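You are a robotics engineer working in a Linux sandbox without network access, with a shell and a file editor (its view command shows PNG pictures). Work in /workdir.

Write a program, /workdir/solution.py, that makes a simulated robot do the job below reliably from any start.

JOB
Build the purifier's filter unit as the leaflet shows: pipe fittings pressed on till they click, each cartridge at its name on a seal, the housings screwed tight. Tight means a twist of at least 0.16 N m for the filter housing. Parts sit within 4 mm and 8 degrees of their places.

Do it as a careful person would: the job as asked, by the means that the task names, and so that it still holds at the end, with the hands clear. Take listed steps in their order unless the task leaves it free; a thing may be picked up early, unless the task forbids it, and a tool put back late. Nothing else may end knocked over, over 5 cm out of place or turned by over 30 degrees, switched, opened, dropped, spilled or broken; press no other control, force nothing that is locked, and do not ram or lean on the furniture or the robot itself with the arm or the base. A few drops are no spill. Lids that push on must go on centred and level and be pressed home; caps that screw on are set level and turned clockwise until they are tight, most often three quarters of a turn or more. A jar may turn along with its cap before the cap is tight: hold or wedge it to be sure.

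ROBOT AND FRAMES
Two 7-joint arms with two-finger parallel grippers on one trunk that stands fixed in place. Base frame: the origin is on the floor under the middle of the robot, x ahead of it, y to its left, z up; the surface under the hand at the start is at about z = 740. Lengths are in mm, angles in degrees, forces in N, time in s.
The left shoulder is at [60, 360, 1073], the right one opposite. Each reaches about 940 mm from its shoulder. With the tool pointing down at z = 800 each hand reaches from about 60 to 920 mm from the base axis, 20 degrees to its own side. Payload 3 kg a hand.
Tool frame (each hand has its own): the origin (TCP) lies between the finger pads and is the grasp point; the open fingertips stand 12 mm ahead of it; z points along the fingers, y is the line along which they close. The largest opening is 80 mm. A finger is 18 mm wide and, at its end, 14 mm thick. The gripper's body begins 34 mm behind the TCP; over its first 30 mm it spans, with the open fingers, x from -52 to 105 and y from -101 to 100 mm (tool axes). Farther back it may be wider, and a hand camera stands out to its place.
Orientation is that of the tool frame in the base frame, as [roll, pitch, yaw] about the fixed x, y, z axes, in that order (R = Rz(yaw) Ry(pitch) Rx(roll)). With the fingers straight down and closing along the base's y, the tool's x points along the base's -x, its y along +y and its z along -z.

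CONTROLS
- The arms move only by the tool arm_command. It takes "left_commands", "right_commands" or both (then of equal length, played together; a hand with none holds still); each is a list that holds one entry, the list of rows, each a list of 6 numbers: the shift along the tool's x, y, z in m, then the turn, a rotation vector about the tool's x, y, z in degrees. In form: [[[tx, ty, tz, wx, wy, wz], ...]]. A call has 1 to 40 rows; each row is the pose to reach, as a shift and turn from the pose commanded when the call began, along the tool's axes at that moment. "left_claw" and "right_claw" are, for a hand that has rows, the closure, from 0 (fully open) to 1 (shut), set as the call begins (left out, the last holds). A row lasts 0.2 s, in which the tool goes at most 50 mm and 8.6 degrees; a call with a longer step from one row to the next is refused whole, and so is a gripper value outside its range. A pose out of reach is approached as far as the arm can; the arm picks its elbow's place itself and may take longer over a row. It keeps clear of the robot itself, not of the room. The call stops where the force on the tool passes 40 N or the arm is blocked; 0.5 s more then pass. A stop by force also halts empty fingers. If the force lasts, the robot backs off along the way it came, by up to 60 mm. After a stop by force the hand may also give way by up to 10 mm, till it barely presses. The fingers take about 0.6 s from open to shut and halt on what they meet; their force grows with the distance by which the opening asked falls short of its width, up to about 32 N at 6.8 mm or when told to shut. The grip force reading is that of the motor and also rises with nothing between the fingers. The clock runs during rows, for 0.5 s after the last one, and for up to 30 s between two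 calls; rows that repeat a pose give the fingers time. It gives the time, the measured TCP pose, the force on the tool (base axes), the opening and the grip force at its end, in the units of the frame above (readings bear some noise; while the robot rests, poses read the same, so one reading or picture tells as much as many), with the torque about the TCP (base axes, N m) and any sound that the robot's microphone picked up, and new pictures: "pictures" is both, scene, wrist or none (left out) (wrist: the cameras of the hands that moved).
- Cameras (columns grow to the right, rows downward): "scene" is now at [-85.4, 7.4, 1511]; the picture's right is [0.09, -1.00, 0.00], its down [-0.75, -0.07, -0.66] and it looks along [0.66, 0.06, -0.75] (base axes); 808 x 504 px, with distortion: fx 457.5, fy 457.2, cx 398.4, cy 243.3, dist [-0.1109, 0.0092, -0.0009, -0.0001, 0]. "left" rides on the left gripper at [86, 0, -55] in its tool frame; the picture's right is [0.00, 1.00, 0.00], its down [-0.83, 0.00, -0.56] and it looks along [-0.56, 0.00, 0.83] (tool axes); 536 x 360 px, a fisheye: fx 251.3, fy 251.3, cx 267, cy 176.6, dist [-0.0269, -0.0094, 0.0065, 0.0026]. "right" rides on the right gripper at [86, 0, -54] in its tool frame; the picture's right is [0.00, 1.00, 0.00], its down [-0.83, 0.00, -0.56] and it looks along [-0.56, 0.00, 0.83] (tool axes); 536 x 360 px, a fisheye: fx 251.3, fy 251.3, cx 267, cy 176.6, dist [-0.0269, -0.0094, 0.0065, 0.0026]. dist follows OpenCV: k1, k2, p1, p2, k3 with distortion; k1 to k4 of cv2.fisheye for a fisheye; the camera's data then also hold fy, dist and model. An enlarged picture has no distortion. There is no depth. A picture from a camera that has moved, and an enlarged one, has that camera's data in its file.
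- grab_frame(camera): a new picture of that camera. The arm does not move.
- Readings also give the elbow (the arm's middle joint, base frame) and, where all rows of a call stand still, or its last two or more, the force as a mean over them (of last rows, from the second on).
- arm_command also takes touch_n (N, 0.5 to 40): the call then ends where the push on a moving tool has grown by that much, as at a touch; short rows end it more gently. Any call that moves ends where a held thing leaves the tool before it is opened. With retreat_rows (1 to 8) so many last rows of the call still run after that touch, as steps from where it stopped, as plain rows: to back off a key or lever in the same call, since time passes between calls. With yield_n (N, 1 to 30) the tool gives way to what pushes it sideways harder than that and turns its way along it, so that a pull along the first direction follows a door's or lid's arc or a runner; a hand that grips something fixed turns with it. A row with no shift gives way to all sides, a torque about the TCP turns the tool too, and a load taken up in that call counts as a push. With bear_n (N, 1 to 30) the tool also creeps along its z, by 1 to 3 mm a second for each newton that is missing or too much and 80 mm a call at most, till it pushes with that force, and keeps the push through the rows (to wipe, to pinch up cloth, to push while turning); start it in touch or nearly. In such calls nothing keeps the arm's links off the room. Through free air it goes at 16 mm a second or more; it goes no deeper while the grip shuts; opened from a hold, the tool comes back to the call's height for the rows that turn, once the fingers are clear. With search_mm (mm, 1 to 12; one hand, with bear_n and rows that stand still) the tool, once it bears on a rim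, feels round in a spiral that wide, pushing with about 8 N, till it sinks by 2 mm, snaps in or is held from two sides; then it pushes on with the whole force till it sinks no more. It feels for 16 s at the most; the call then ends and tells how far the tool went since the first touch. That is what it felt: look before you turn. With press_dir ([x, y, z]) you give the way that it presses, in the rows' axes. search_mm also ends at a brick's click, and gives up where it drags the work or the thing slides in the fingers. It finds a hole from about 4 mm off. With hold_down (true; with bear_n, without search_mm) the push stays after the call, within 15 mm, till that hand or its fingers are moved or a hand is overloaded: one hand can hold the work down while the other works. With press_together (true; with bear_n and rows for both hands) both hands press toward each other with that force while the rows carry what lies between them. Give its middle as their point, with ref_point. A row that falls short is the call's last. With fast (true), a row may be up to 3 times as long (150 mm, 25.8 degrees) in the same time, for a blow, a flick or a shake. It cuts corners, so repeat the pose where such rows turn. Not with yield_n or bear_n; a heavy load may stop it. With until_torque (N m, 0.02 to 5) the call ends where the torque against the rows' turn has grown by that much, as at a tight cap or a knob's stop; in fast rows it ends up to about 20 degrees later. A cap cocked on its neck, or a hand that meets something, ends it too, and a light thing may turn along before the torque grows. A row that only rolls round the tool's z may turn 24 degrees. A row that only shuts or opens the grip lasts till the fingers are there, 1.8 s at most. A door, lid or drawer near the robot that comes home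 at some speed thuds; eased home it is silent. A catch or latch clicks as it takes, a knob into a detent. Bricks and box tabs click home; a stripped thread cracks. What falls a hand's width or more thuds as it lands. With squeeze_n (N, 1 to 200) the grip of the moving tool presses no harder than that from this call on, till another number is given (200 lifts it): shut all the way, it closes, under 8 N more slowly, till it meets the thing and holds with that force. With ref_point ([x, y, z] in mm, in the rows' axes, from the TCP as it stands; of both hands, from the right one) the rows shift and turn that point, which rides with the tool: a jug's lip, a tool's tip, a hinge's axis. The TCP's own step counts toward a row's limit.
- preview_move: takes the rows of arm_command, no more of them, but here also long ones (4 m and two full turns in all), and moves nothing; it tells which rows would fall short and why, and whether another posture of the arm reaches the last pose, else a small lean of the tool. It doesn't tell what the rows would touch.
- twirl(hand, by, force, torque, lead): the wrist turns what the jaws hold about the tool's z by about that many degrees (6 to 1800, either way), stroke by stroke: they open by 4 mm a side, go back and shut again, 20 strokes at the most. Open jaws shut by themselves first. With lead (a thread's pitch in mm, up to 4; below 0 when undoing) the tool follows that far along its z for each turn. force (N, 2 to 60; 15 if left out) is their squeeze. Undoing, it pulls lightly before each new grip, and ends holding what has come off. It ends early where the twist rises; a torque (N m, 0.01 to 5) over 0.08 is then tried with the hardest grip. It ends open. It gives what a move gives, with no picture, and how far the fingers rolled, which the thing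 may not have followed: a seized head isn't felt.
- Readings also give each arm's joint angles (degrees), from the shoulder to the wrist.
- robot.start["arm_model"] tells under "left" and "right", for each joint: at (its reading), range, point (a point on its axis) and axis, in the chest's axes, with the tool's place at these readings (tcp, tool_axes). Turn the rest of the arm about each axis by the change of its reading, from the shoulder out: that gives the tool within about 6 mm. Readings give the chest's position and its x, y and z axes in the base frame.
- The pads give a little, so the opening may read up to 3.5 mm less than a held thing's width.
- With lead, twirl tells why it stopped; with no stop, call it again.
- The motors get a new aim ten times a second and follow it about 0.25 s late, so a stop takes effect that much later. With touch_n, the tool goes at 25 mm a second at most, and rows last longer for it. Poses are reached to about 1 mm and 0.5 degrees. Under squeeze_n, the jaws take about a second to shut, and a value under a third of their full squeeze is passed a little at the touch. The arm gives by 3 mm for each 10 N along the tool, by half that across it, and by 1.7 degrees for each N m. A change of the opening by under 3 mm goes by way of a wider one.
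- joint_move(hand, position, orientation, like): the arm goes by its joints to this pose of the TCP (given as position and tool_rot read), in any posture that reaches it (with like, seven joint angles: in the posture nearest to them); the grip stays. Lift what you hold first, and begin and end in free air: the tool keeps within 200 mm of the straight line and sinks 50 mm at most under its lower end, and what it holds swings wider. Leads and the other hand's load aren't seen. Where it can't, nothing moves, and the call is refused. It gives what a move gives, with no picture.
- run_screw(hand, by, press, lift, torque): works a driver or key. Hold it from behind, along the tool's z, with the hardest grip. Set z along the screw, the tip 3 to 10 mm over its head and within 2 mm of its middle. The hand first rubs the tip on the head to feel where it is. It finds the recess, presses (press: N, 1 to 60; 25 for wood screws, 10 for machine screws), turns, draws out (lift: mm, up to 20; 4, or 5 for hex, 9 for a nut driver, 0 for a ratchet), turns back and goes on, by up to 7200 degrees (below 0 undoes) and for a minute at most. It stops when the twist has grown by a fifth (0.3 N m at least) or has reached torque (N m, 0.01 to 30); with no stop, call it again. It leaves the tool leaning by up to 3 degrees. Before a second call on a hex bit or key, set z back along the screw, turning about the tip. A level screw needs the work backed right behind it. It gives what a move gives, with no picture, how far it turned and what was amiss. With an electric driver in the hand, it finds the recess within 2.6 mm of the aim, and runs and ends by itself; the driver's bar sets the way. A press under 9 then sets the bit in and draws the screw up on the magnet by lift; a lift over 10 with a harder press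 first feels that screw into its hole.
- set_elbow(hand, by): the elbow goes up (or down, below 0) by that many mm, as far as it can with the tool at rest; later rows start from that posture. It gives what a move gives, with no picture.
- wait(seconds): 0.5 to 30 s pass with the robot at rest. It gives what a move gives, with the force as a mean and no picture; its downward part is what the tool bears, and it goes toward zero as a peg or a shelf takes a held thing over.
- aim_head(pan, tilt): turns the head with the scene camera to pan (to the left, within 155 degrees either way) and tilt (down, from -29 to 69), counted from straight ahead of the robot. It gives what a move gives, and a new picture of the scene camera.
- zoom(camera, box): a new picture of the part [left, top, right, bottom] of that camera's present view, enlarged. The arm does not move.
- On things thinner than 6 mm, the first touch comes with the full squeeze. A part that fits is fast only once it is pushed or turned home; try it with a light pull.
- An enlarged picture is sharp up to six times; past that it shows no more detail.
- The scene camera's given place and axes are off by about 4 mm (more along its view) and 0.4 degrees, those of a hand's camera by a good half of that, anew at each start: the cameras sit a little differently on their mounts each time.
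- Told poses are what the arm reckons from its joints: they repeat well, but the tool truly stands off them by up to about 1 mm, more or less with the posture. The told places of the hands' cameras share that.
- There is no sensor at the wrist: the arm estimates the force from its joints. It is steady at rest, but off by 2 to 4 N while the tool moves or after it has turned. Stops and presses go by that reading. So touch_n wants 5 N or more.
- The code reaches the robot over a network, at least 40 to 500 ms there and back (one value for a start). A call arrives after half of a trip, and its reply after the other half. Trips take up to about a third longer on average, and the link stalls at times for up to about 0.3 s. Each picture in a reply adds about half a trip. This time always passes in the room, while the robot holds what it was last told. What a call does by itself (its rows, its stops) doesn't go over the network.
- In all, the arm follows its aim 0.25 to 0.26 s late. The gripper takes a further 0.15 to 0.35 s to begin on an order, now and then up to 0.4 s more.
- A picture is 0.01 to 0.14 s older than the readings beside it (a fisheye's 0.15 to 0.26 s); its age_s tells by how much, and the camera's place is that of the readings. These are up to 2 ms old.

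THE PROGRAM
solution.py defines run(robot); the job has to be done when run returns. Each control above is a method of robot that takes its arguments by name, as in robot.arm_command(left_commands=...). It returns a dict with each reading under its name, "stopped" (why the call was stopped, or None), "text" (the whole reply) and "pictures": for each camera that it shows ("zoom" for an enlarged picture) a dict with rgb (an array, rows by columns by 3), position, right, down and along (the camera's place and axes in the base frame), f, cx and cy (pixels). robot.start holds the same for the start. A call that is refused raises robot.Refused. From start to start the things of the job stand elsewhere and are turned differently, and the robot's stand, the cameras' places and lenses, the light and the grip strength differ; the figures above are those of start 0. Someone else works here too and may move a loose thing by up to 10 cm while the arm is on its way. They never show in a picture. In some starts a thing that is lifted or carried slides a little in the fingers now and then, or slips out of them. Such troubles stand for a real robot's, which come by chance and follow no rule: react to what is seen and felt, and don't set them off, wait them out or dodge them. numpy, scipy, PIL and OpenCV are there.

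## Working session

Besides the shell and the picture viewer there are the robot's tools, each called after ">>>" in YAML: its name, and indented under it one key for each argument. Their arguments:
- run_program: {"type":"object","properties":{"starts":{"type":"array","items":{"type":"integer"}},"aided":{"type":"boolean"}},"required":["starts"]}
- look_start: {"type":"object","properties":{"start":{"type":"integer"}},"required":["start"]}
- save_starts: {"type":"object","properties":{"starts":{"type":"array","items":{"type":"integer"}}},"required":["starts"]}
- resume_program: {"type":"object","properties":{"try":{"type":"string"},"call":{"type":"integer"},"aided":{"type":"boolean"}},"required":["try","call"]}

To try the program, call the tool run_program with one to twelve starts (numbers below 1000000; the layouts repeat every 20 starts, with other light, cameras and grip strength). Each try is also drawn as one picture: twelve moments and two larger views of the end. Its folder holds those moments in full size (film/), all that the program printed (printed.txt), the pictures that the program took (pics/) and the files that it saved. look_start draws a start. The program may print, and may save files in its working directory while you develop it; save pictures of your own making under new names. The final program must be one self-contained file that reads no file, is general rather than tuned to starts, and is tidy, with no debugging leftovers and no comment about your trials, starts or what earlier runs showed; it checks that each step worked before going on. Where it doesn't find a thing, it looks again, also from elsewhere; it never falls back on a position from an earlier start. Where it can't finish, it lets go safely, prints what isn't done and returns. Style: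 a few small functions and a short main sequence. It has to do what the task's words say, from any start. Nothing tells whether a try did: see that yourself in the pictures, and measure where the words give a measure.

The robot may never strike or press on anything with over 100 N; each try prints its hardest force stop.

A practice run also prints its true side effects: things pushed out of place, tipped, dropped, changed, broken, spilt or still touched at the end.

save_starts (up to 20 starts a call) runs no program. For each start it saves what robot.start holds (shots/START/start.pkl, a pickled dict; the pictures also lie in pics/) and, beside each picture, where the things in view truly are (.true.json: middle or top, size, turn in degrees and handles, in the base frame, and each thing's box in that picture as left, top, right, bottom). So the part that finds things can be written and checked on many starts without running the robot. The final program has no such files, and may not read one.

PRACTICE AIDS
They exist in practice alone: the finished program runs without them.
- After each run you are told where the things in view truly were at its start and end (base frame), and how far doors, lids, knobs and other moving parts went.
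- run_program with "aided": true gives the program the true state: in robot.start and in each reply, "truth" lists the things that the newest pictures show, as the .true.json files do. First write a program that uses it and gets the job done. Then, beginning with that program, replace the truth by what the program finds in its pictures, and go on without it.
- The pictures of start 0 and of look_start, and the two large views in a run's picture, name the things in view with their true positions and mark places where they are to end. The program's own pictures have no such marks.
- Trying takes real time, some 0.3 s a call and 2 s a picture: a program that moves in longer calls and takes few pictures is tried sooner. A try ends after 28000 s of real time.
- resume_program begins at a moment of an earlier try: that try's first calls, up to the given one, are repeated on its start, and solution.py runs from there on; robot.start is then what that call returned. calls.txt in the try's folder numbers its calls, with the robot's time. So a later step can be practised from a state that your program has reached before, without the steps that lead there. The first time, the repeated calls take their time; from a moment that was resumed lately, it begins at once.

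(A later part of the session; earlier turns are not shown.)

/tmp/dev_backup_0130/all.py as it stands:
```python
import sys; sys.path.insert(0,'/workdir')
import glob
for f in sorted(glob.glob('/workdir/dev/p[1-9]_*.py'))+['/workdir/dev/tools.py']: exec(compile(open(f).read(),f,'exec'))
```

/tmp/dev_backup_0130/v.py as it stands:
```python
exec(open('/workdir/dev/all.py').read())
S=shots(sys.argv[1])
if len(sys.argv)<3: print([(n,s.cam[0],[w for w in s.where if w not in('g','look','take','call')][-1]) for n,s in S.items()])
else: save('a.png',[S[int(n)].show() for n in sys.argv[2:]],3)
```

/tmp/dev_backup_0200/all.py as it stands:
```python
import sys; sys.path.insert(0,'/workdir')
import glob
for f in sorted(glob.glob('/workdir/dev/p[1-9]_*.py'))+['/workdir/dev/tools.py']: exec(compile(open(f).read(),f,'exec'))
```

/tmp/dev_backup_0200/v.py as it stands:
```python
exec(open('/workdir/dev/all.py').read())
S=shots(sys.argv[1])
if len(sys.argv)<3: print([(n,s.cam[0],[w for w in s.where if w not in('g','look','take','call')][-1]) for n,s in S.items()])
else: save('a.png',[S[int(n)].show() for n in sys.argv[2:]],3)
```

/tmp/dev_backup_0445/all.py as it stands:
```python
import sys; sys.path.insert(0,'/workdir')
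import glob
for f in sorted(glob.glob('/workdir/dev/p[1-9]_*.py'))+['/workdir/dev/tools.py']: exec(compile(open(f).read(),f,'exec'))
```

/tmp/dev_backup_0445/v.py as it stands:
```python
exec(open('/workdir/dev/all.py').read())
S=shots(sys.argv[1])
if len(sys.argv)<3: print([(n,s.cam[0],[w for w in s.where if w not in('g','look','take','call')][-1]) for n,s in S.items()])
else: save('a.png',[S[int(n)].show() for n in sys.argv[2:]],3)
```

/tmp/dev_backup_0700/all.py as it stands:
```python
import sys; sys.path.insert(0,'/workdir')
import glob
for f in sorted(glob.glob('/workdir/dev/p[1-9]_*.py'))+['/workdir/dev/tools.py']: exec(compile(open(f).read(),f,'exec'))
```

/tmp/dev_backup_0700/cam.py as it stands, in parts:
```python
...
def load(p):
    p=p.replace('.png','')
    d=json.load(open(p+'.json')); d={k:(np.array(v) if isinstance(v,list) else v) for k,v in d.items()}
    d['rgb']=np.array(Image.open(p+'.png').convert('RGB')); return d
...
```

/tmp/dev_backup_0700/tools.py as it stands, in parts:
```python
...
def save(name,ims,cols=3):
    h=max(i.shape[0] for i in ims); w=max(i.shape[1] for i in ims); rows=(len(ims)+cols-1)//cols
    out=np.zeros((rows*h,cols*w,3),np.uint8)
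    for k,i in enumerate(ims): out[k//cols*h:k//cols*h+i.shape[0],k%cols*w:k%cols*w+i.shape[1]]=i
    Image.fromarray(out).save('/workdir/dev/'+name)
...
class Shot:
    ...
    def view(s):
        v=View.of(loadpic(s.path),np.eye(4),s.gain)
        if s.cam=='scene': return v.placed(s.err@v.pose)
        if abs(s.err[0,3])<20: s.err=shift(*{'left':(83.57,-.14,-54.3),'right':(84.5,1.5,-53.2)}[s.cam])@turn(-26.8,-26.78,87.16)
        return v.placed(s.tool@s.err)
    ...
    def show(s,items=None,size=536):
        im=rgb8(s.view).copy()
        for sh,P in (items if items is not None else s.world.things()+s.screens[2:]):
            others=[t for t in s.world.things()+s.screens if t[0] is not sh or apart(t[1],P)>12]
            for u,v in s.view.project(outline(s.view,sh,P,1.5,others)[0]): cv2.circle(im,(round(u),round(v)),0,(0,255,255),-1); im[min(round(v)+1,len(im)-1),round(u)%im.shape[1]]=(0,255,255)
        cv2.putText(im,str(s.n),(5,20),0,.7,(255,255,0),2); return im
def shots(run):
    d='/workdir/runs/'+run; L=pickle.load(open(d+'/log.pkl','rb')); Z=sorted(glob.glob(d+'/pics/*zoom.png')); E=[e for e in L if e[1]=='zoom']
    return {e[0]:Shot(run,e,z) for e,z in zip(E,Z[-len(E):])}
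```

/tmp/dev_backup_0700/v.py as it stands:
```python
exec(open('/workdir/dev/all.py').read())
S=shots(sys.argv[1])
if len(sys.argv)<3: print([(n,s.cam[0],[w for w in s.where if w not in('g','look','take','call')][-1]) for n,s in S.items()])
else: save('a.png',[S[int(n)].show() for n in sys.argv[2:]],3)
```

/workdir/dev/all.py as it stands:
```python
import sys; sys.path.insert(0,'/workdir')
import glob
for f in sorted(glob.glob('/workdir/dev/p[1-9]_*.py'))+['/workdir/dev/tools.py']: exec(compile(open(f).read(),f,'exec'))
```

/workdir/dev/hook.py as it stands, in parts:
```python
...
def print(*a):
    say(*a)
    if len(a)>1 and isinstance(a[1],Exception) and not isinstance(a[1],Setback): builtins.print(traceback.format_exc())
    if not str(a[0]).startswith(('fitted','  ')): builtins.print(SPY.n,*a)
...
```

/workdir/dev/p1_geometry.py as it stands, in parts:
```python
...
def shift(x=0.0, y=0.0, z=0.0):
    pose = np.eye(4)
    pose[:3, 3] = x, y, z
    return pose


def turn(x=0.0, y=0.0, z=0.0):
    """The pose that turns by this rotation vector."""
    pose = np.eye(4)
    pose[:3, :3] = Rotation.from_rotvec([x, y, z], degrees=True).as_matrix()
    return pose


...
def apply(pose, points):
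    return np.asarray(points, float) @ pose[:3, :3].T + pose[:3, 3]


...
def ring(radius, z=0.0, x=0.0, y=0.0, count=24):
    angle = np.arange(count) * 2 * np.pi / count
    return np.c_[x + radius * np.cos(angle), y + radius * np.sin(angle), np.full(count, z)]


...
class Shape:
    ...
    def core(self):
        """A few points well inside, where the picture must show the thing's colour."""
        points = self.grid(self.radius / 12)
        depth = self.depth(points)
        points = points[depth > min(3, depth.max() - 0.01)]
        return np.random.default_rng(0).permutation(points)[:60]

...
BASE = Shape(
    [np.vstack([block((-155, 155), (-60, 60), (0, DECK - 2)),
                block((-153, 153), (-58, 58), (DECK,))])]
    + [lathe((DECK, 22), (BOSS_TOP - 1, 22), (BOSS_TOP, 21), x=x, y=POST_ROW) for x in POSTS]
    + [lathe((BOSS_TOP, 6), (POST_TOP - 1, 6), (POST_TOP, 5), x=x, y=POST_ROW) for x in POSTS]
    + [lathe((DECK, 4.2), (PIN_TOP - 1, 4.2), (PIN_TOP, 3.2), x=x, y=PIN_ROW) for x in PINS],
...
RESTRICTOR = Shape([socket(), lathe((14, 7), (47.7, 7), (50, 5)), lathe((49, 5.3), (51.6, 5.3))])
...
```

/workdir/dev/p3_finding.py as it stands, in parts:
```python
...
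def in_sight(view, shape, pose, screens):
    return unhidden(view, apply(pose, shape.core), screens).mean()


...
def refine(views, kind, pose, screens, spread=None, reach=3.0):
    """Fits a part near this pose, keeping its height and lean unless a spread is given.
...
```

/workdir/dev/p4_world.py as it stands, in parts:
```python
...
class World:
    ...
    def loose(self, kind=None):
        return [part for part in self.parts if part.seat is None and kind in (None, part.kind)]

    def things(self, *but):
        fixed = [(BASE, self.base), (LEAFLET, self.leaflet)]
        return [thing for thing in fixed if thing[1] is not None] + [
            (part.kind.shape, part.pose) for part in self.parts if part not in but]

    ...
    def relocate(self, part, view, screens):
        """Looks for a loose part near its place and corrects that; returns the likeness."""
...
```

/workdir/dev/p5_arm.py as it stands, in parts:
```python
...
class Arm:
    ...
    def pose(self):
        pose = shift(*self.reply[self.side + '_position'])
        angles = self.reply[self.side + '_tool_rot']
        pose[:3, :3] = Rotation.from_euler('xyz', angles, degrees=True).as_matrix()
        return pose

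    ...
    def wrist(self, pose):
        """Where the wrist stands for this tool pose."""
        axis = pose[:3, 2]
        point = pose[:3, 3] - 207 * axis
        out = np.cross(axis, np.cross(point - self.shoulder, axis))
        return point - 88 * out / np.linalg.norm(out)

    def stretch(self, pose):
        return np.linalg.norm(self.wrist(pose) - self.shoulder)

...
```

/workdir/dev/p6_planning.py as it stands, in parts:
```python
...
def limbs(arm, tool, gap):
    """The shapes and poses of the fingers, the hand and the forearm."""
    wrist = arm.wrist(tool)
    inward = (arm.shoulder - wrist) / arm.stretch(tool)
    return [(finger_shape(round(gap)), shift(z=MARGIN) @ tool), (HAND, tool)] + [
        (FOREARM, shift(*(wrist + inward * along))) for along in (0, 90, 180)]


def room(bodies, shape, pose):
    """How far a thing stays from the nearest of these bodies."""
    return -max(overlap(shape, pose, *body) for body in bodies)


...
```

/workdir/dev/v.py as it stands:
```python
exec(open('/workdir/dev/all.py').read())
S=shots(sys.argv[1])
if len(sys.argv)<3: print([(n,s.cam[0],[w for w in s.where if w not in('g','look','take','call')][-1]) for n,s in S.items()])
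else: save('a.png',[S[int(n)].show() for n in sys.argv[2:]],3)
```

```bash
cd /workdir/dev; export OMP_NUM_THREADS=1 OPENBLAS_NUM_THREADS=1; python3 - <<'EOF'
import pickle,numpy as np,glob
for d in sorted(glob.glob('/workdir/runs/01[5-9]_*')):
    try: L=pickle.load(open(d+'/log.pkl','rb'))
    except Exception: continue
    for n,name,kw,r,st in L:
        s=r.get('stopped')
        if s and 'as much as' not in s and 'torque grew' not in s and 'left the tool' not in s:
            h='left' if 'left_commands' in kw else 'right'
            print(d[-12:],n,name,{k:v for k,v in kw.items() if 'commands' not in k},r[h+'_position'],r[h+'_tool_rot'],r[h+'_elbow'],r[h+'_joint angles'],s[:230])
EOF
python3 v.py 019_start303 358 361 365 372 375 381
```

```text
015_start101 36 arm_command {'bear_n': 20, 'press_dir': [-0.0017453283658983092, 0.00349064609865885, 0.9999923845803573], 'search_mm': 4} [638.0, 68.0, 798.4] [-179.7, 0.9, -87.8] [335.0, -237.9, 1200.9] [17.6, 53.4, 23.8, 83.2, -25.0, 47.9, -42.7] stopped in row 6 (right hand): it sank and bears again, or is held from two sides; the commanded pose is now the measured one
015_start101 64 arm_command {'bear_n': 20, 'press_dir': [0.001745328365898309, -0.00349064609865885, 0.9999923845803574], 'search_mm': 4} [640.2, -8.4, 797.8] [178.7, 1.2, 91.0] [323.0, 253.1, 1234.0] [17.3, 46.3, 17.1, 94.4, -18.5, 40.3, -45.8] stopped in row 6 (left hand): it sank and bears again, or is held from two sides; the commanded pose is now the measured one
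015_start101 115 arm_command {'bear_n': 20, 'press_dir': [0.0017453283658983088, -1.22514845490862e-16, 0.9999984769132877], 'search_mm': 4} [641.9, -82.7, 798.5] [178.5, 1.2, 92.1] [319.1, 207.9, 1200.9] [26.8, 52.7, 13.4, 81.0, -14.8, 46.1, -42.9] stopped in row 6 (left hand): it sank and bears again, or is held from two sides; the commanded pose is now the measured one
015_start104 35 arm_command {'bear_n': 20, 'press_dir': [0.0017453283658983086, -1.22514845490862e-16, 0.9999984769132875], 'search_mm': 4} [665.2, 217.4, 798.1] [178.6, 0.1, 90.8] [291.0, 247.8, 1276.0] [31.7, 37.6, -18.3, 111.0, 20.0, 33.0, -88.9] stopped in row 6 (left hand): it sank and bears again, or is held from two sides; the commanded pose is now the measured one
015_start104 352 arm_command {'bear_n': 20, 'press_dir': [0.16504760586067765, -0.00516415573709908, 0.9862720817782392], 'search_mm': 4} [666.9, 103.2, 811.6] [178.6, 8.9, 120.4] [311.2, 295.0, 1270.9] [10.8, 38.2, 11.9, 107.9, -6.0, 26.9, -34.7] stopped in row 6 (left hand): it sank and bears again, or is held from two sides; the commanded pose is now the measured one
015_start104 432 arm_command {'bear_n': 7, 'press_dir': [-0.0017453283658983088, 0.00174532570761188, 0.999996953828895], 'search_mm': 4} [731.8, 106.1, 792.5] [179.5, 1.2, 120.2] [350.9, 296.2, 1206.0] [8.2, 51.8, 15.5, 84.2, -16.6, 45.1, -30.2] stopped in row 6 (left hand): it sank and bears again, or is held from two sides; the commanded pose is now the measured one
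015_start108 354 arm_command {'bear_n': 7, 'press_dir': [0.25881904510252074, -0.001685857743976088, 0.9659243551002772], 'search_mm': 4} [755.9, -34.1, 794.8] [-179.9, 14.1, -125.4] [352.0, -264.2, 1183.9] [15.0, 55.8, 11.8, 79.2, -3.7, 33.8, -31.0] stopped in row 6 (right hand): it sank and bears again, or is held from two sides; the commanded pose is now the measured one
/015_start20 86 arm_command {'bear_n': 20, 'press_dir': [0.003490651415223732, -0.0017453177327606496, 0.9999923845803574]} [641.2, -62.3, 797.4] [179.8, 0.1, 90.4] [312.1, 203.0, 1210.0] [29.7, 50.7, 7.9, 83.6, -8.5, 46.1, -49.1] stopped in row 5 (left hand): the force on the tool passed its limit at 40 N (the readings are from after the stop); the commanded pose is now the measured one
/015_start20 333 arm_command {'bear_n': 7, 'press_dir': [-0.0034906514152237317, -0.0034906301489806817, 0.9999878153526974], 'search_mm': 4} [707.7, 47.7, 792.7] [179.9, -0.2, 104.8] [332.9, 241.1, 1207.1] [22.4, 51.2, 4.3, 82.8, -4.8, 46.2, -46.8] stopped in row 6 (left hand): it sank and bears again, or is held from two sides; the commanded pose is now the measured one
018_start202 59 arm_command {'bear_n': 20, 'press_dir': [0.25881904510252074, 0.008429186011907758, 0.9658890467933654], 'search_mm': 4} [663.1, 121.6, 800.2] [178.5, 15.3, 92.7] [317.8, 314.1, 1268.1] [5.4, 39.1, 15.2, 109.3, 9.8, 26.3, -78.8] stopped in row 6 (left hand): it sank and bears again, or is held from two sides; the commanded pose is now the measured one
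018_start202 316 arm_command {'bear_n': 7, 'press_dir': [-0.001745328365898309, -1.2240642527361345e-16, 0.9999984769132877], 'search_mm': 4} [733.1, 14.7, 792.4] [179.5, 0.2, 109.0] [332.0, 205.0, 1166.9] [31.2, 58.6, -5.9, 69.2, 6.1, 52.0, -46.5] stopped in row 6 (left hand): it sank and bears again, or is held from two sides; the commanded pose is now the measured one
018_start205 65 arm_command {'bear_n': 20, 'press_dir': [-0.00523596383141958, 0.0017453044413689243, 0.9999847691815926], 'search_mm': 4} [683.0, 133.1, 801.8] [179.6, 0.2, 89.5] [298.9, 230.0, 1253.9] [32.6, 42.1, -13.7, 100.1, 14.6, 39.0, -79.5] stopped in row 6 (left hand): it sank and bears again, or is held from two sides; the commanded pose is now the measured one
018_start210 62 arm_command {'bear_n': 20, 'press_dir': [-0.001745328365898309, 0.00174532570761188, 0.9999969538288953], 'search_mm': 4} [673.4, 116.9, 797.7] [178.3, 0.1, 74.4] [334.9, 331.0, 1247.0] [-0.9, 44.2, 24.3, 101.1, -27.2, 38.8, -67.3] stopped in row 6 (left hand): it sank and bears again, or is held from two sides; the commanded pose is now the measured one
018_start210 265 arm_command {'bear_n': 7, 'press_dir': [0.008726535498373935, 0.00523576446196101, 0.9999482158335473], 'search_mm': 4} [769.3, 205.3, 792.4] [-179.6, 0.5, 118.5] [358.0, 319.1, 1199.0] [5.4, 52.8, 8.8, 80.5, -8.7, 47.3, -44.9] stopped in row 6 (left hand): it sank and bears again, or is held from two sides; the commanded pose is now the measured one
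018_start210 314 arm_command {'bear_n': 7, 'press_dir': [0.005235963831419582, 0.01221683336762234, 0.9999116629308933], 'search_mm': 4} [726.8, 62.1, 792.8] [-179.1, 0.0, 118.7] [352.9, 274.0, 1190.0] [12.2, 54.8, 15.6, 78.0, -15.9, 49.9, -29.4] stopped in row 6 (left hand): it sank and bears again, or is held from two sides; the commanded pose is now the measured one
018_start211 74 arm_command {'bear_n': 20, 'press_dir': [0.00523596383141958, -0.0017453044413689243, 0.9999847691815925], 'search_mm': 4} [639.6, 85.8, 797.7] [178.7, 1.4, 108.3] [303.1, 267.1, 1269.8] [18.8, 38.4, 6.6, 107.1, -7.2, 33.0, -41.8] stopped in row 6 (left hand): it sank and bears again, or is held from two sides; the commanded pose is now the measured one
018_start211 99 arm_command {'bear_n': 20, 'press_dir': [0.003490651415223732, -0.0034906301489806813, 0.9999878153526973], 'search_mm': 4} [662.0, 15.4, 798.1] [179.0, 2.4, 106.6] [319.1, 245.0, 1234.9] [21.3, 45.8, 9.5, 93.6, -9.2, 38.9, -38.5] stopped in row 6 (left hand): it sank and bears again, or is held from two sides; the commanded pose is now the measured one
018_start212 36 arm_command {'bear_n': 20, 'press_dir': [-0.001745328365898309, 0.00349064609865885, 0.9999923845803576], 'search_mm': 4} [638.3, 67.1, 798.4] [-178.5, 0.7, -87.5] [309.9, -202.9, 1212.9] [30.0, 50.0, 8.0, 85.0, -9.2, 43.9, -50.9] stopped in row 6 (right hand): it sank and bears again, or is held from two sides; the commanded pose is now the measured one
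018_start212 284 arm_command {'bear_n': 7, 'press_dir': [0.008726535498373935, -0.005235764461961008, 0.9999482158335473], 'search_mm': 4} [703.1, 104.5, 793.2] [179.8, 0.4, 107.8] [310.0, 218.0, 1228.1] [33.4, 47.4, -13.6, 91.7, 15.1, 42.3, -59.3] stopped in row 6 (left hand): it sank and bears again, or is held from two sides; the commanded pose is now the measured one
018_start213 44 arm_command {'bear_n': 20, 'press_dir': [0.005235963831419579, 0.0017453044413689239, 0.9999847691815924]} [665.6, 69.9, 797.6] [-179.9, 0.3, -86.6] [323.0, -202.0, 1185.0] [28.4, 55.5, 9.6, 74.6, -10.0, 50.5, -53.2] stopped in row 5 (right hand): the force on the tool passed its limit at 40 N (the readings are from after the stop); the commanded pose is now the measured one
018_start215 281 arm_command {'bear_n': 7, 'press_dir': [0.006981260297961555, -0.0069810901695727704, 0.9999512620046523], 'search_mm': 4} [734.5, 0.9, 792.8] [179.8, 0.6, 100.2] [345.0, 225.0, 1157.9] [23.5, 60.4, 6.8, 65.8, -6.9, 53.6, -48.9] stopped in row 6 (left hand): it sank and bears again, or is held from two sides; the commanded pose is now the measured one
018_start216 243 arm_command {'bear_n': 7, 'press_dir': [-0.006981260297961552, -0.01047152892625354, 0.9999208014070908], 'search_mm': 4} [724.9, 187.8, 792.6] [179.8, 0.9, 136.7] [322.0, 247.1, 1231.1] [27.6, 46.7, -14.9, 93.5, 16.9, 41.1, -38.7] stopped in row 6 (left hand): it sank and bears again, or is held from two sides; the commanded pose is now the measured one
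019_start300 88 arm_command {'bear_n': 20, 'press_dir': [0.0017453283658983086, -0.0017453257076118797, 0.9999969538288951], 'search_mm': 4} [640.5, -61.5, 798.4] [178.5, 1.6, 89.5] [309.3, 204.9, 1216.0] [29.8, 49.5, 7.4, 86.1, -7.6, 42.8, -50.5] stopped in row 6 (left hand): it sank and bears again, or is held from two sides; the commanded pose is now the measured one
019_start302 286 arm_command {'bear_n': 7, 'press_dir': [0.0017453283658983095, 0.008726522207103697, 0.9999604000354534], 'search_mm': 4} [728.1, 88.9, 792.9] [-179.8, 0.5, 108.2] [326.1, 222.9, 1204.1] [30.0, 51.9, -10.1, 82.3, 11.6, 46.6, -56.1] stopped in row 6 (left hand): it sank and bears again, or is held from two sides; the commanded pose is now the measured one
019_start303 222 arm_command {'bear_n': 20, 'press_dir': [1.232595164407831e-32, 1.2246467991473532e-16, 1.0], 'search_mm': 4} [664.8, 28.5, 798.3] [178.7, 1.1, 103.8] [315.1, 241.0, 1238.0] [23.3, 45.2, 6.2, 94.1, -6.9, 39.5, -43.4] stopped in row 6 (left hand): it sank and bears again, or is held from two sides; the commanded pose is now the measured one
019_start303 246 arm_command {'bear_n': 20, 'press_dir': [0.006981260297961551, -0.001745285833477191, 0.9999741076557986]} [682.5, -43.4, 797.0] [179.8, 0.5, 103.9] [328.1, 211.9, 1186.9] [26.6, 55.1, 8.6, 75.5, -9.0, 49.6, -38.8] stopped in row 4 (left hand): the force on the tool passed its limit at 40 N (the readings are from after the stop); the commanded pose is now the measured one
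019_start303 376 arm_command {'touch_n': 8} [895.0, -41.7, 799.2] [180.0, -50.7, 0.0] [367.9, -263.0, 1023.0] [10.9, 85.7, 26.3, 35.8, -85.7, 26.0, -108.6] stopped in row 5 (right hand): the arm was blocked (forearm on something outside); the commanded pose is now the measured one
019_start303 546 arm_command {'bear_n': 7, 'press_dir': [0.008726535498373936, -0.006980994472961317, 0.9999375546974743], 'search_mm': 4} [695.2, 14.3, 792.6] [179.9, 0.4, -108.2] [344.9, -244.9, 1183.1] [17.1, 56.3, 18.1, 76.2, -19.2, 50.3, -31.9] stopped in row 6 (right hand): it sank and bears again, or is held from two sides; the commanded pose is now the measured one
019_start304 265 arm_command {'bear_n': 7, 'press_dir': [4.336808689942018e-19, -0.008726535498373959, 0.9999619230641713], 'search_mm': 4} [730.6, 178.2, 793.0] [179.4, 0.0, 119.6] [333.8, 273.9, 1228.8] [18.6, 46.9, -3.9, 91.1, 3.6, 41.7, -47.1] stopped in row 6 (left hand): it sank and bears again, or is held from two sides; the commanded pose is now the measured one
019_start306 35 arm_command {'bear_n': 20, 'press_dir': [-0.00523596383141958, 0.008726415877184524, 0.9999482158335474], 'search_mm': 4} [647.3, 220.0, 798.5] [178.5, 0.0, 90.2] [312.1, 380.1, 1280.0] [-12.5, 37.1, 25.4, 114.5, -28.9, 33.0, -57.1] stopped in row 6 (left hand): it sank and bears again, or is held from two sides; the commanded pose is now the measured one
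019_start306 315 arm_command {'bear_n': 7, 'press_dir': [-0.001745328365898309, 0.0017453257076118802, 0.9999969538288951], 'search_mm': 4} [712.0, 184.6, 793.3] [179.5, 0.0, 120.1] [323.9, 271.0, 1243.0] [20.3, 44.0, -5.8, 96.7, 5.7, 39.2, -48.1] stopped in row 6 (left hand): it sank and bears again, or is held from two sides; the commanded pose is now the measured one
019_start307 363 arm_command {'bear_n': 7, 'press_dir': [-0.00523596383141958, -0.0017453044413689243, 0.9999847691815925], 'search_mm': 4} [698.5, 74.2, 792.8] [-179.8, 1.1, -45.2] [329.1, -189.1, 1142.9] [31.4, 63.0, 4.3, 60.7, -3.3, 56.5, -99.6] stopped in row 6 (right hand): it sank and bears again, or is held from two sides; the commanded pose is now the measured one
019_start308 50 arm_command {'bear_n': 20, 'press_dir': [-0.010471784116245792, 0.001745232668436631, 0.9999436463623115], 'search_mm': 4} [661.0, 138.0, 801.9] [178.2, 0.2, 99.2] [302.2, 268.1, 1273.0] [21.0, 37.6, -0.7, 107.2, -0.6, 33.5, -59.8] stopped in row 6 (left hand): it sank and bears again, or is held from two sides; the commanded pose is now the measured one
019_start311 74 arm_command {'bear_n': 20, 'press_dir': [0.001745328365898309, 0.008726522207103697, 0.9999604000354534], 'search_mm': 4} [644.6, 88.5, 798.1] [179.1, 1.3, 106.0] [298.0, 251.0, 1268.0] [24.4, 38.6, 0.4, 106.0, 0.2, 33.9, -49.5] stopped in row 6 (left hand): it sank and bears again, or is held from two sides; the commanded pose is now the measured one
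019_start311 130 arm_command {'bear_n': 20, 'press_dir': [0.0034906514152237326, 0.003490630148980683, 0.9999878153526975], 'search_mm': 4} [685.6, -53.6, 798.7] [178.8, 1.3, 106.2] [332.9, 217.1, 1181.0] [24.2, 56.5, 12.9, 73.7, -14.2, 49.6, -33.4] stopped in row 6 (left hand): it sank and bears again, or is held from two sides; the commanded pose is now the measured one
019_start315 260 arm_command {'touch_n': 6} [739.6, 76.7, 792.2] [-179.9, -0.6, 114.3] [353.2, 270.0, 1186.0] [13.9, 55.4, 11.9, 76.0, -13.1, 50.4, -36.4] stopped in row 8 (left hand): the force on the tool passed its limit at 40 N (the readings are from after the stop); the commanded pose is now the measured one
019_start317 35 arm_command {'bear_n': 20, 'press_dir': [0.003490651415223732, -0.0017453177327606492, 0.9999923845803571], 'search_mm': 4} [722.9, -38.1, 798.0] [-179.2, 1.4, -104.3] [337.1, -240.1, 1197.0] [22.1, 53.2, 4.8, 78.8, -4.4, 46.7, -47.7] stopped in row 6 (right hand): it sank and bears again, or is held from two sides; the commanded pose is now the measured one
019_start317 270 arm_command {'bear_n': 7, 'press_dir': [-0.26555611748680874, 0.008413212768868167, 0.9640586944352704], 'search_mm': 4} [707.6, 156.5, 795.2] [179.9, -14.7, 120.3] [315.0, 202.9, 1204.0] [37.9, 52.8, -23.7, 82.9, 11.1, 59.1, -45.2] stopped in row 6 (left hand): it sank and bears again, or is held from two sides; the commanded pose is now the measured one
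019_start317 297 arm_command {'bear_n': 7, 'press_dir': [4.336808689942018e-19, 0.005235963831419822, 0.9999862922474271], 'search_mm': 4} [647.9, -57.6, 852.7] [-178.8, 2.1, -104.6] [291.1, -269.9, 1285.1] [17.9, 35.0, 9.9, 103.5, -7.6, 39.8, -43.6] stopped in row 6 (right hand): it sank and bears again, or is held from two sides; the commanded pose is now the measured one
019_start317 323 arm_command {'bear_n': 7, 'press_dir': [-0.003490651415223732, 1.22514845490862e-16, 0.9999939076577904], 'search_mm': 4} [670.2, 12.5, 852.7] [-179.0, -0.5, 105.5] [287.0, 205.8, 1250.0] [36.7, 42.7, -8.6, 88.5, 8.1, 50.4, -49.4] stopped in row 6 (left hand): it sank and bears again, or is held from two sides; the commanded pose is now the measured oneTraceback (most recent call last):
  File "/workdir/dev/v.py", line 4, in <module>
    else: save('a.png',[S[int(n)].show() for n in sys.argv[2:]],3)
                        ~^^^^^^^^
KeyError: 365
```

```bash
cd /workdir/dev; export OMP_NUM_THREADS=1 OPENBLAS_NUM_THREADS=1; cat > t42.py <<'EOF'
exec(open('/workdir/dev/all.py').read())
st=pickle.load(open('/workdir/shots/0/start.pkl','rb')); M=st['arm_model']
class R: start=st
def fk(h,q):
    m=M[h]; J=m['joints'] if 'joints' in m else m; T=np.eye(4); pts=[]
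    for j,a in zip(J,q):
        pts.append(apply(T,j['point'])+[0,0,1073]); p=np.array(j['point']); T=T@shift(*p)@turn(*(np.array(j['axis'])*(a-j['at'])))@shift(*-p)
    return np.array(pts)
L=pickle.load(open('/workdir/runs/019_start303/log.pkl','rb')); r=L[375][3]; print(L[375][0])
print(fk('right',r['right_joint angles'])); a=Arm(R,'right'); a.reply=r; print('model wrist',a.wrist(a.pose),a.pose[:3,3],a.pose[:3,2])
S=shots('019_start303'); print([n for n in S if 350<n<385]); s=S[[n for n in S if n<376][-1]]
B=limbs(a,a.pose,26)
print('base',s.world.base[:3,3],[round(room([b],BASE,s.world.base)) for b in B]); print([(p.kind.name,p.pose[:2,3].round(),round(room(B,p.kind.shape,p.pose))) for p in s.world.parts if room(B,p.kind.shape,p.pose)<29])
save('a.png',[S[n].show() for n in S if 357<n<382],3)
EOF
python3 t42.py; ls ../runs/019_start303/film | head -20
```

```text
376
00_0s.png
01_32s.png
02_105s.png
03_168s.png
04_272s.png
05_383s.png
06_593s.png
07_819s.png
08_1011s.png
09_1196s.png
10_1475s.png
11_1676s.pngTraceback (most recent call last):
  File "/workdir/dev/t42.py", line 10, in <module>
    print(fk('right',r['right_joint angles'])); a=Arm(R,'right'); a.reply=r; print('model wrist',a.wrist(a.pose),a.pose[:3,3],a.pose[:3,2])
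          ~~^^^^^^^^^^^^^^^^^^^^^^^^^^^^^^^^^
  File "/workdir/dev/t42.py", line 7, in fk
    pts.append(apply(T,j['point'])+[0,0,1073]); p=np.array(j['point']); T=T@shift(*p)@turn(*(np.array(j['axis'])*(a-j['at'])))@shift(*-p)
                       ~^^^^^^^^^
TypeError: string indices must be integers, not 'str'
```

View /workdir/dev/a.png

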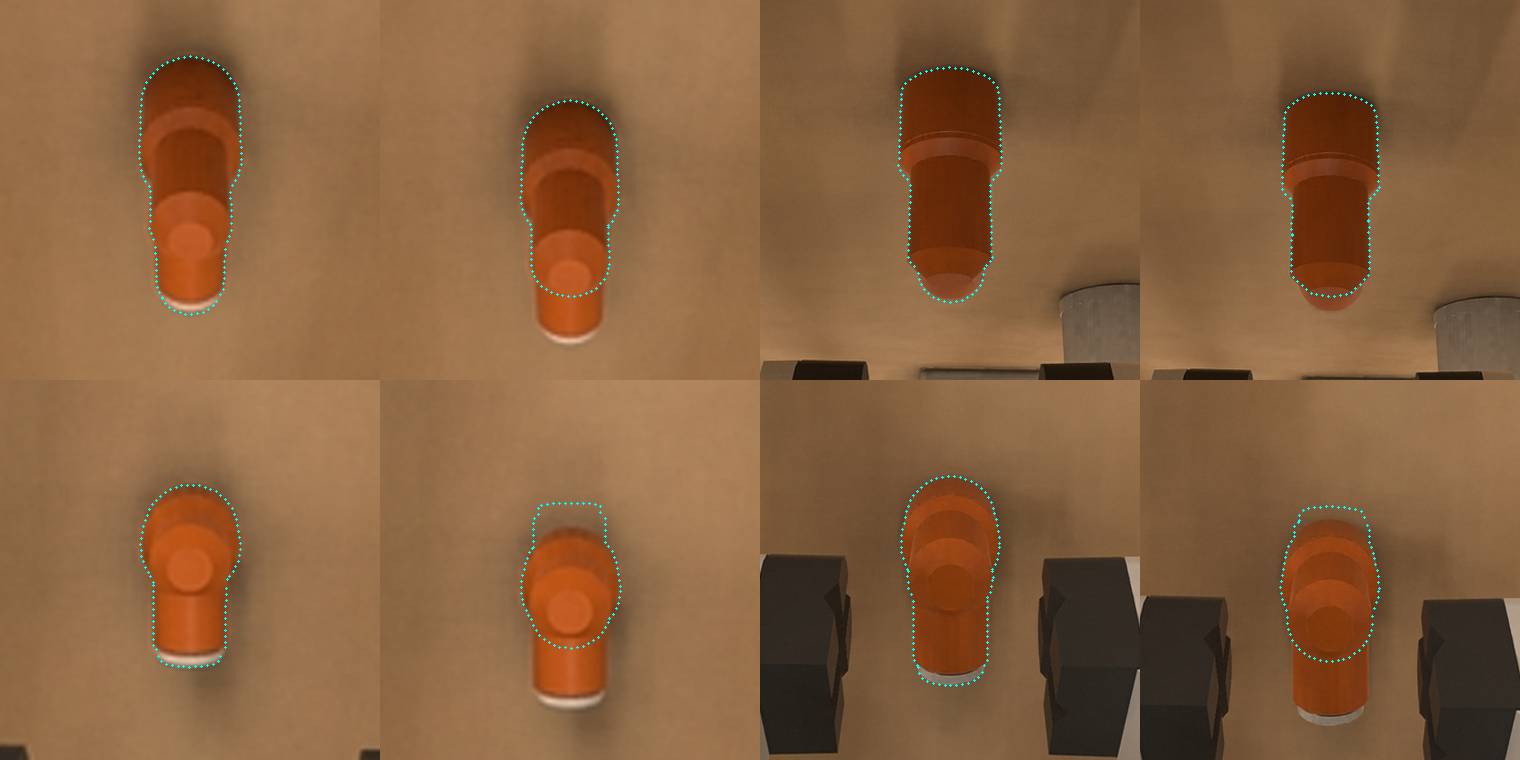

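```bash
cd /workdir/dev; export OMP_NUM_THREADS=1 OPENBLAS_NUM_THREADS=1; python3 - <<'EOF'
s=open('t42.py').read()
s=s.replace("J=m['joints'] if 'joints' in m else m;","J=[dict(at=a,point=p,axis=x) for a,p,x in zip(m['at'],m['point'],m['axis'])];")
open('t42.py','w').write(s)
EOF
python3 t42.py 2>&1 | tail -20
```

```text
376
[[  60.   -360.   1073.  ]
 [  60.   -360.   1073.  ]
 [ 369.39 -300.47 1096.63]
 [ 367.95 -263.56 1022.86]
 [ 717.34 -125.17  908.85]
 [ 717.34 -125.17  908.85]
 [ 817.87  -41.8   862.55]]
model wrist [ 695.48 -104.05  882.26] [895.  -41.7 799.2] [ 0.77 -0.   -0.63]
[358, 361, 367, 371, 374, 382]
base [705.87  41.62 739.7 ] [30, 26, 30, 30, 30]
[('housing', array([ 760., -176.]), 6), ('housing', array([ 844., -180.]), 8), ('link pipe', array([682., -40.]), 23), ('blue elbow', array([696., -97.]), 17), ('restrictor', array([898., -41.]), 5)]
```

View /workdir/dev/a.png

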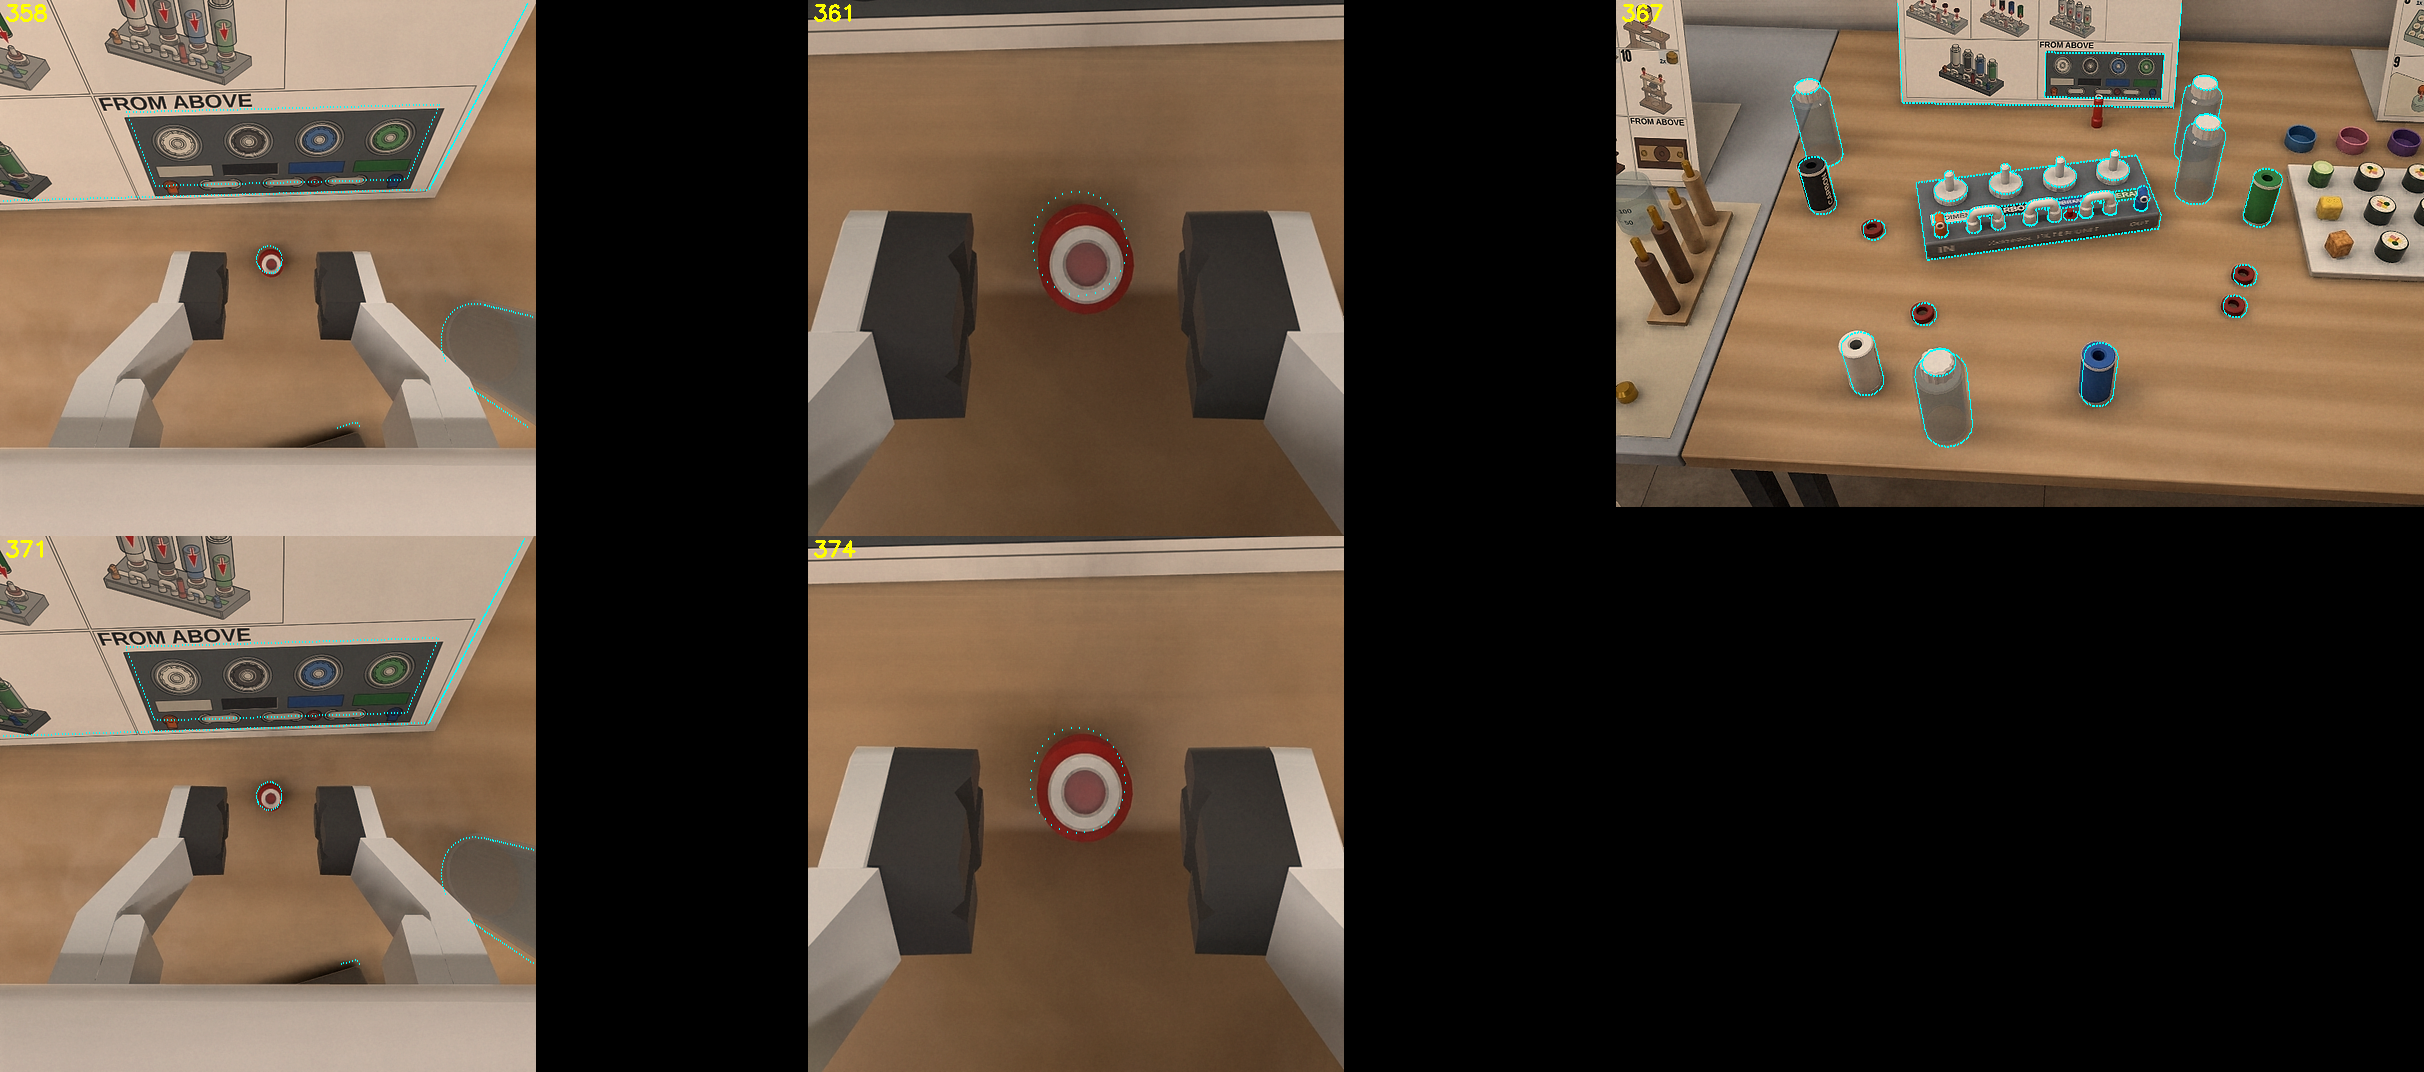

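```bash
cd /workdir/dev; export OMP_NUM_THREADS=1 OPENBLAS_NUM_THREADS=1; sed -n 1,8p t42.py > t43.py; cat >> t43.py <<'EOF'
rows=[]
for d in sorted(glob.glob('/workdir/runs/01[589]_*')):
    try: L=pickle.load(open(d+'/log.pkl','rb'))
    except Exception: continue
    for n,name,kw,r,st_ in L:
        if 'touch_n' in kw:
            h='left' if 'left_commands' in kw else 'right'; a=Arm(R,h); a.reply=r; q=r[h+'_joint angles']; P=a.pose
            W=fk(h,q)[4]; m=a.wrist(P); p=P[:3,3]-207*P[:3,2]; ang=np.degrees(np.arctan2(np.cross(m-p,W-p)@P[:3,2],(m-p)@(W-p)))*a.outward
            rows.append((np.degrees(np.arccos(-P[2,2])),np.linalg.norm(W-m),ang,W[2]-m[2],m[2],a.stretch(P),q[5],q[2]*a.outward))
X=np.array(rows)
for lo,hi in((0,8),(8,22),(22,35),(35,45),(45,70)):
    x=X[(X[:,0]>=lo)&(X[:,0]<hi)]
    if len(x): print(lo,len(x),'dev',np.percentile(x[:,1],[50,95,100]).round(),'ang',np.percentile(x[:,2],[0,5,50,95,100]).round(),'dz',np.percentile(x[:,3],[0,50,100]).round(),'low',x[:,4].min().round())
print(X[X[:,0]>35].round()[::2])
S=shots('019_start303')
for n in (358,361,371,374):
    s=S[n]; p=[p for p in s.world.parts if p.kind.name=='restrictor'][0]; print(n,round(s.world.relocate(p,s.view,s.screens),2),p.pose[:2,3])
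EOF
python3 t43.py
```

```text
0 2145 dev [ 8. 31. 72.] ang [-49. -13.   3.  17.  33.] dz [-1. -0.  2.] low 959.0
8 305 dev [ 11.  54. 102.] ang [-70. -26.   0.  28.  51.] dz [-22.   0.  25.] low 923.0
22 93 dev [ 23.  88. 104.] ang [-70. -46.   9.  52.  73.] dz [-18.   6.  46.] low 916.0
35 11 dev [ 9. 72. 73.] ang [-5. -5.  6. 48. 49.] dz [-46.   1.  11.] low 902.0
45 12 dev [43. 72. 72.] ang [ 4. 11. 28. 48. 48.] dz [ 3. 23. 36.] low 882.0
[[ 50.  25.  16.   8. 972. 685. 104.  18.]
 [ 35.  41.  27. -18. 914. 527.   3.  41.]
 [ 69.  32.  21.  14. 921. 650. 109.   6.]
 [ 57.  72.  48.  36. 921. 366.  66. -14.]
 [ 36.   7.  -5.   1. 978. 421. -17.  16.]
 [ 70.   6.   4.   4. 929. 697. 114.  30.]
 [ 70.   0.  -0.   0. 951. 572. 102.  13.]
 [ 40.   4.  -2.   1. 970. 699.  20. -16.]
 [ 40.   8.   5.  -5. 998. 329.  -9. -66.]
 [ 69.  60.  40.  23. 929. 592. 116. -40.]
 [ 50.  47.  31.  31. 896. 705.  26. -26.]
 [ 40.  27.  17.  11. 925. 713.  30. -18.]
 [ 40.  71.  47. -44. 972. 304.  24. -61.]]
358 0.32 [899.55 -41.09]
361 0.16 [899.55 -41.09]
371 0.3 [898.31 -41.09]
374 0.33 [898.31 -41.09]/workdir/dev/t43.py:17: RuntimeWarning: invalid value encountered in arccos
  rows.append((np.degrees(np.arccos(-P[2,2])),np.linalg.norm(W-m),ang,W[2]-m[2],m[2],a.stretch(P),q[5],q[2]*a.outward))
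```

```bash
cd /workdir/dev; export OMP_NUM_THREADS=1 OPENBLAS_NUM_THREADS=1; cat > t44.py <<'EOF'
exec(open('/workdir/dev/all.py').read())
import os
old=RESTRICTOR.core.copy(); new=np.vstack([old[:30],ring(6.2,46,count=30)]); print(len(old)); X=[]
for run in sys.argv[1:]:
    S=shots(run)
    for n,s in S.items():
        ps=[p for p in s.world.loose() if p.kind.name=='restrictor']
        if not ps: continue
        p=ps[0]; others=s.world.things(p)+s.screens
        if in_sight(s.view,RESTRICTOR,p.pose,others)<0.8: continue
        ray=s.view.eye-p.middle; sc=[]
        for c in (old,new):
            RESTRICTOR.core=c; sc.append(refine([s.view],p.kind,p.pose,others)[0])
        RESTRICTOR.core=old
        X.append((np.degrees(np.arcsin(ray[2]/np.linalg.norm(ray))),np.linalg.norm(ray),*sc))
X=np.array(X); X=X[np.argsort(X[:,0])]
print(' '.join('%.0f°%.0f:%.2f>%.2f'%tuple(x) for x in X))
EOF
python3 t44.py 019_start303 019_start300 019_start301 019_start311 019_start317 019_start319 018_start205 018_start210 018_start216
```

```text
60
11°404:0.71>0.71 16°407:0.80>0.80 18°373:0.84>0.84 19°365:0.81>0.81 19°110:0.83>0.83 21°318:0.79>0.79 22°324:0.01>0.01 22°441:0.83>0.83 22°112:0.85>0.85 23°302:0.82>0.82 23°324:0.87>0.87 23°300:0.84>0.84 23°332:0.79>0.79 24°313:0.81>0.81 24°390:0.82>0.82 25°395:0.69>0.69 27°391:0.82>0.82 28°331:0.83>0.83 28°256:0.82>0.82 28°251:0.83>0.83 30°358:0.80>0.80 30°557:0.78>0.78 30°352:0.82>0.82 31°357:0.82>0.82 31°342:0.83>0.83 31°327:0.91>0.79 33°183:0.93>0.78 34°318:0.83>0.83 34°306:0.89>0.89 35°314:0.82>0.82 35°302:0.86>0.86 36°119:0.84>0.84 36°295:0.82>0.82 36°260:0.81>0.81 37°188:0.84>0.84 37°278:0.84>0.84 37°198:0.83>0.83 37°1230:0.78>0.78 37°1230:0.67>0.66 37°1230:0.78>0.78 37°1229:0.81>0.81 38°203:0.49>0.49 38°1203:0.75>0.72 38°1203:0.68>0.60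 38°1203:0.75>0.72 38°1201:0.76>0.73 39°442:0.82>0.82 39°244:0.83>0.83 40°1165:0.69>0.67 40°275:0.84>0.84 43°265:0.79>0.79 44°175:0.51>0.49 46°1035:0.80>0.80 46°1034:0.80>0.80 46°1034:0.80>0.80 46°1034:0.80>0.80 46°1034:0.81>0.81 46°1033:0.72>0.67 46°1032:0.70>0.70 46°1031:0.73>0.70 47°253:0.82>0.82 48°129:0.81>0.81 48°130:0.83>0.83 49°125:0.83>0.83 49°126:0.81>0.81 49°126:0.84>0.84 49°132:0.84>0.84 50°131:0.82>0.82 51°276:0.85>0.85 51°955:0.80>0.80 51°955:0.80>0.80 51°955:0.80>0.80 51°955:0.80>0.80 51°955:0.80>0.80 51°955:0.80>0.80 51°955:0.80>0.80 51°955:0.80>0.80 51°954:0.72>0.68 51°949:0.72>0.71 52°168:0.80>0.80 55°909:0.69>0.62 58°182:0.76>0.76 59°250:0.83>0.83 60°234:0.91>0.91 60°157:0.89>0.89 63°200:0.81>0.81 64°193:0.81>0.81 64°203:0.78>0.78 64°200:0.69>0.69 64°199:0.79>0.79 64°200:0.80>0.80 64°202:0.81>0.81 65°196:0.69>0.69 65°202:0.81>0.81 65°195:0.78>0.78 65°194:0.78>0.78 70°188:0.81>0.81 71°137:0.84>0.84 78°218:0.56>0.56 88°144:0.11>0.43 88°145:0.16>0.46 89°224:0.30>0.55 89°222:0.26>0.53
```

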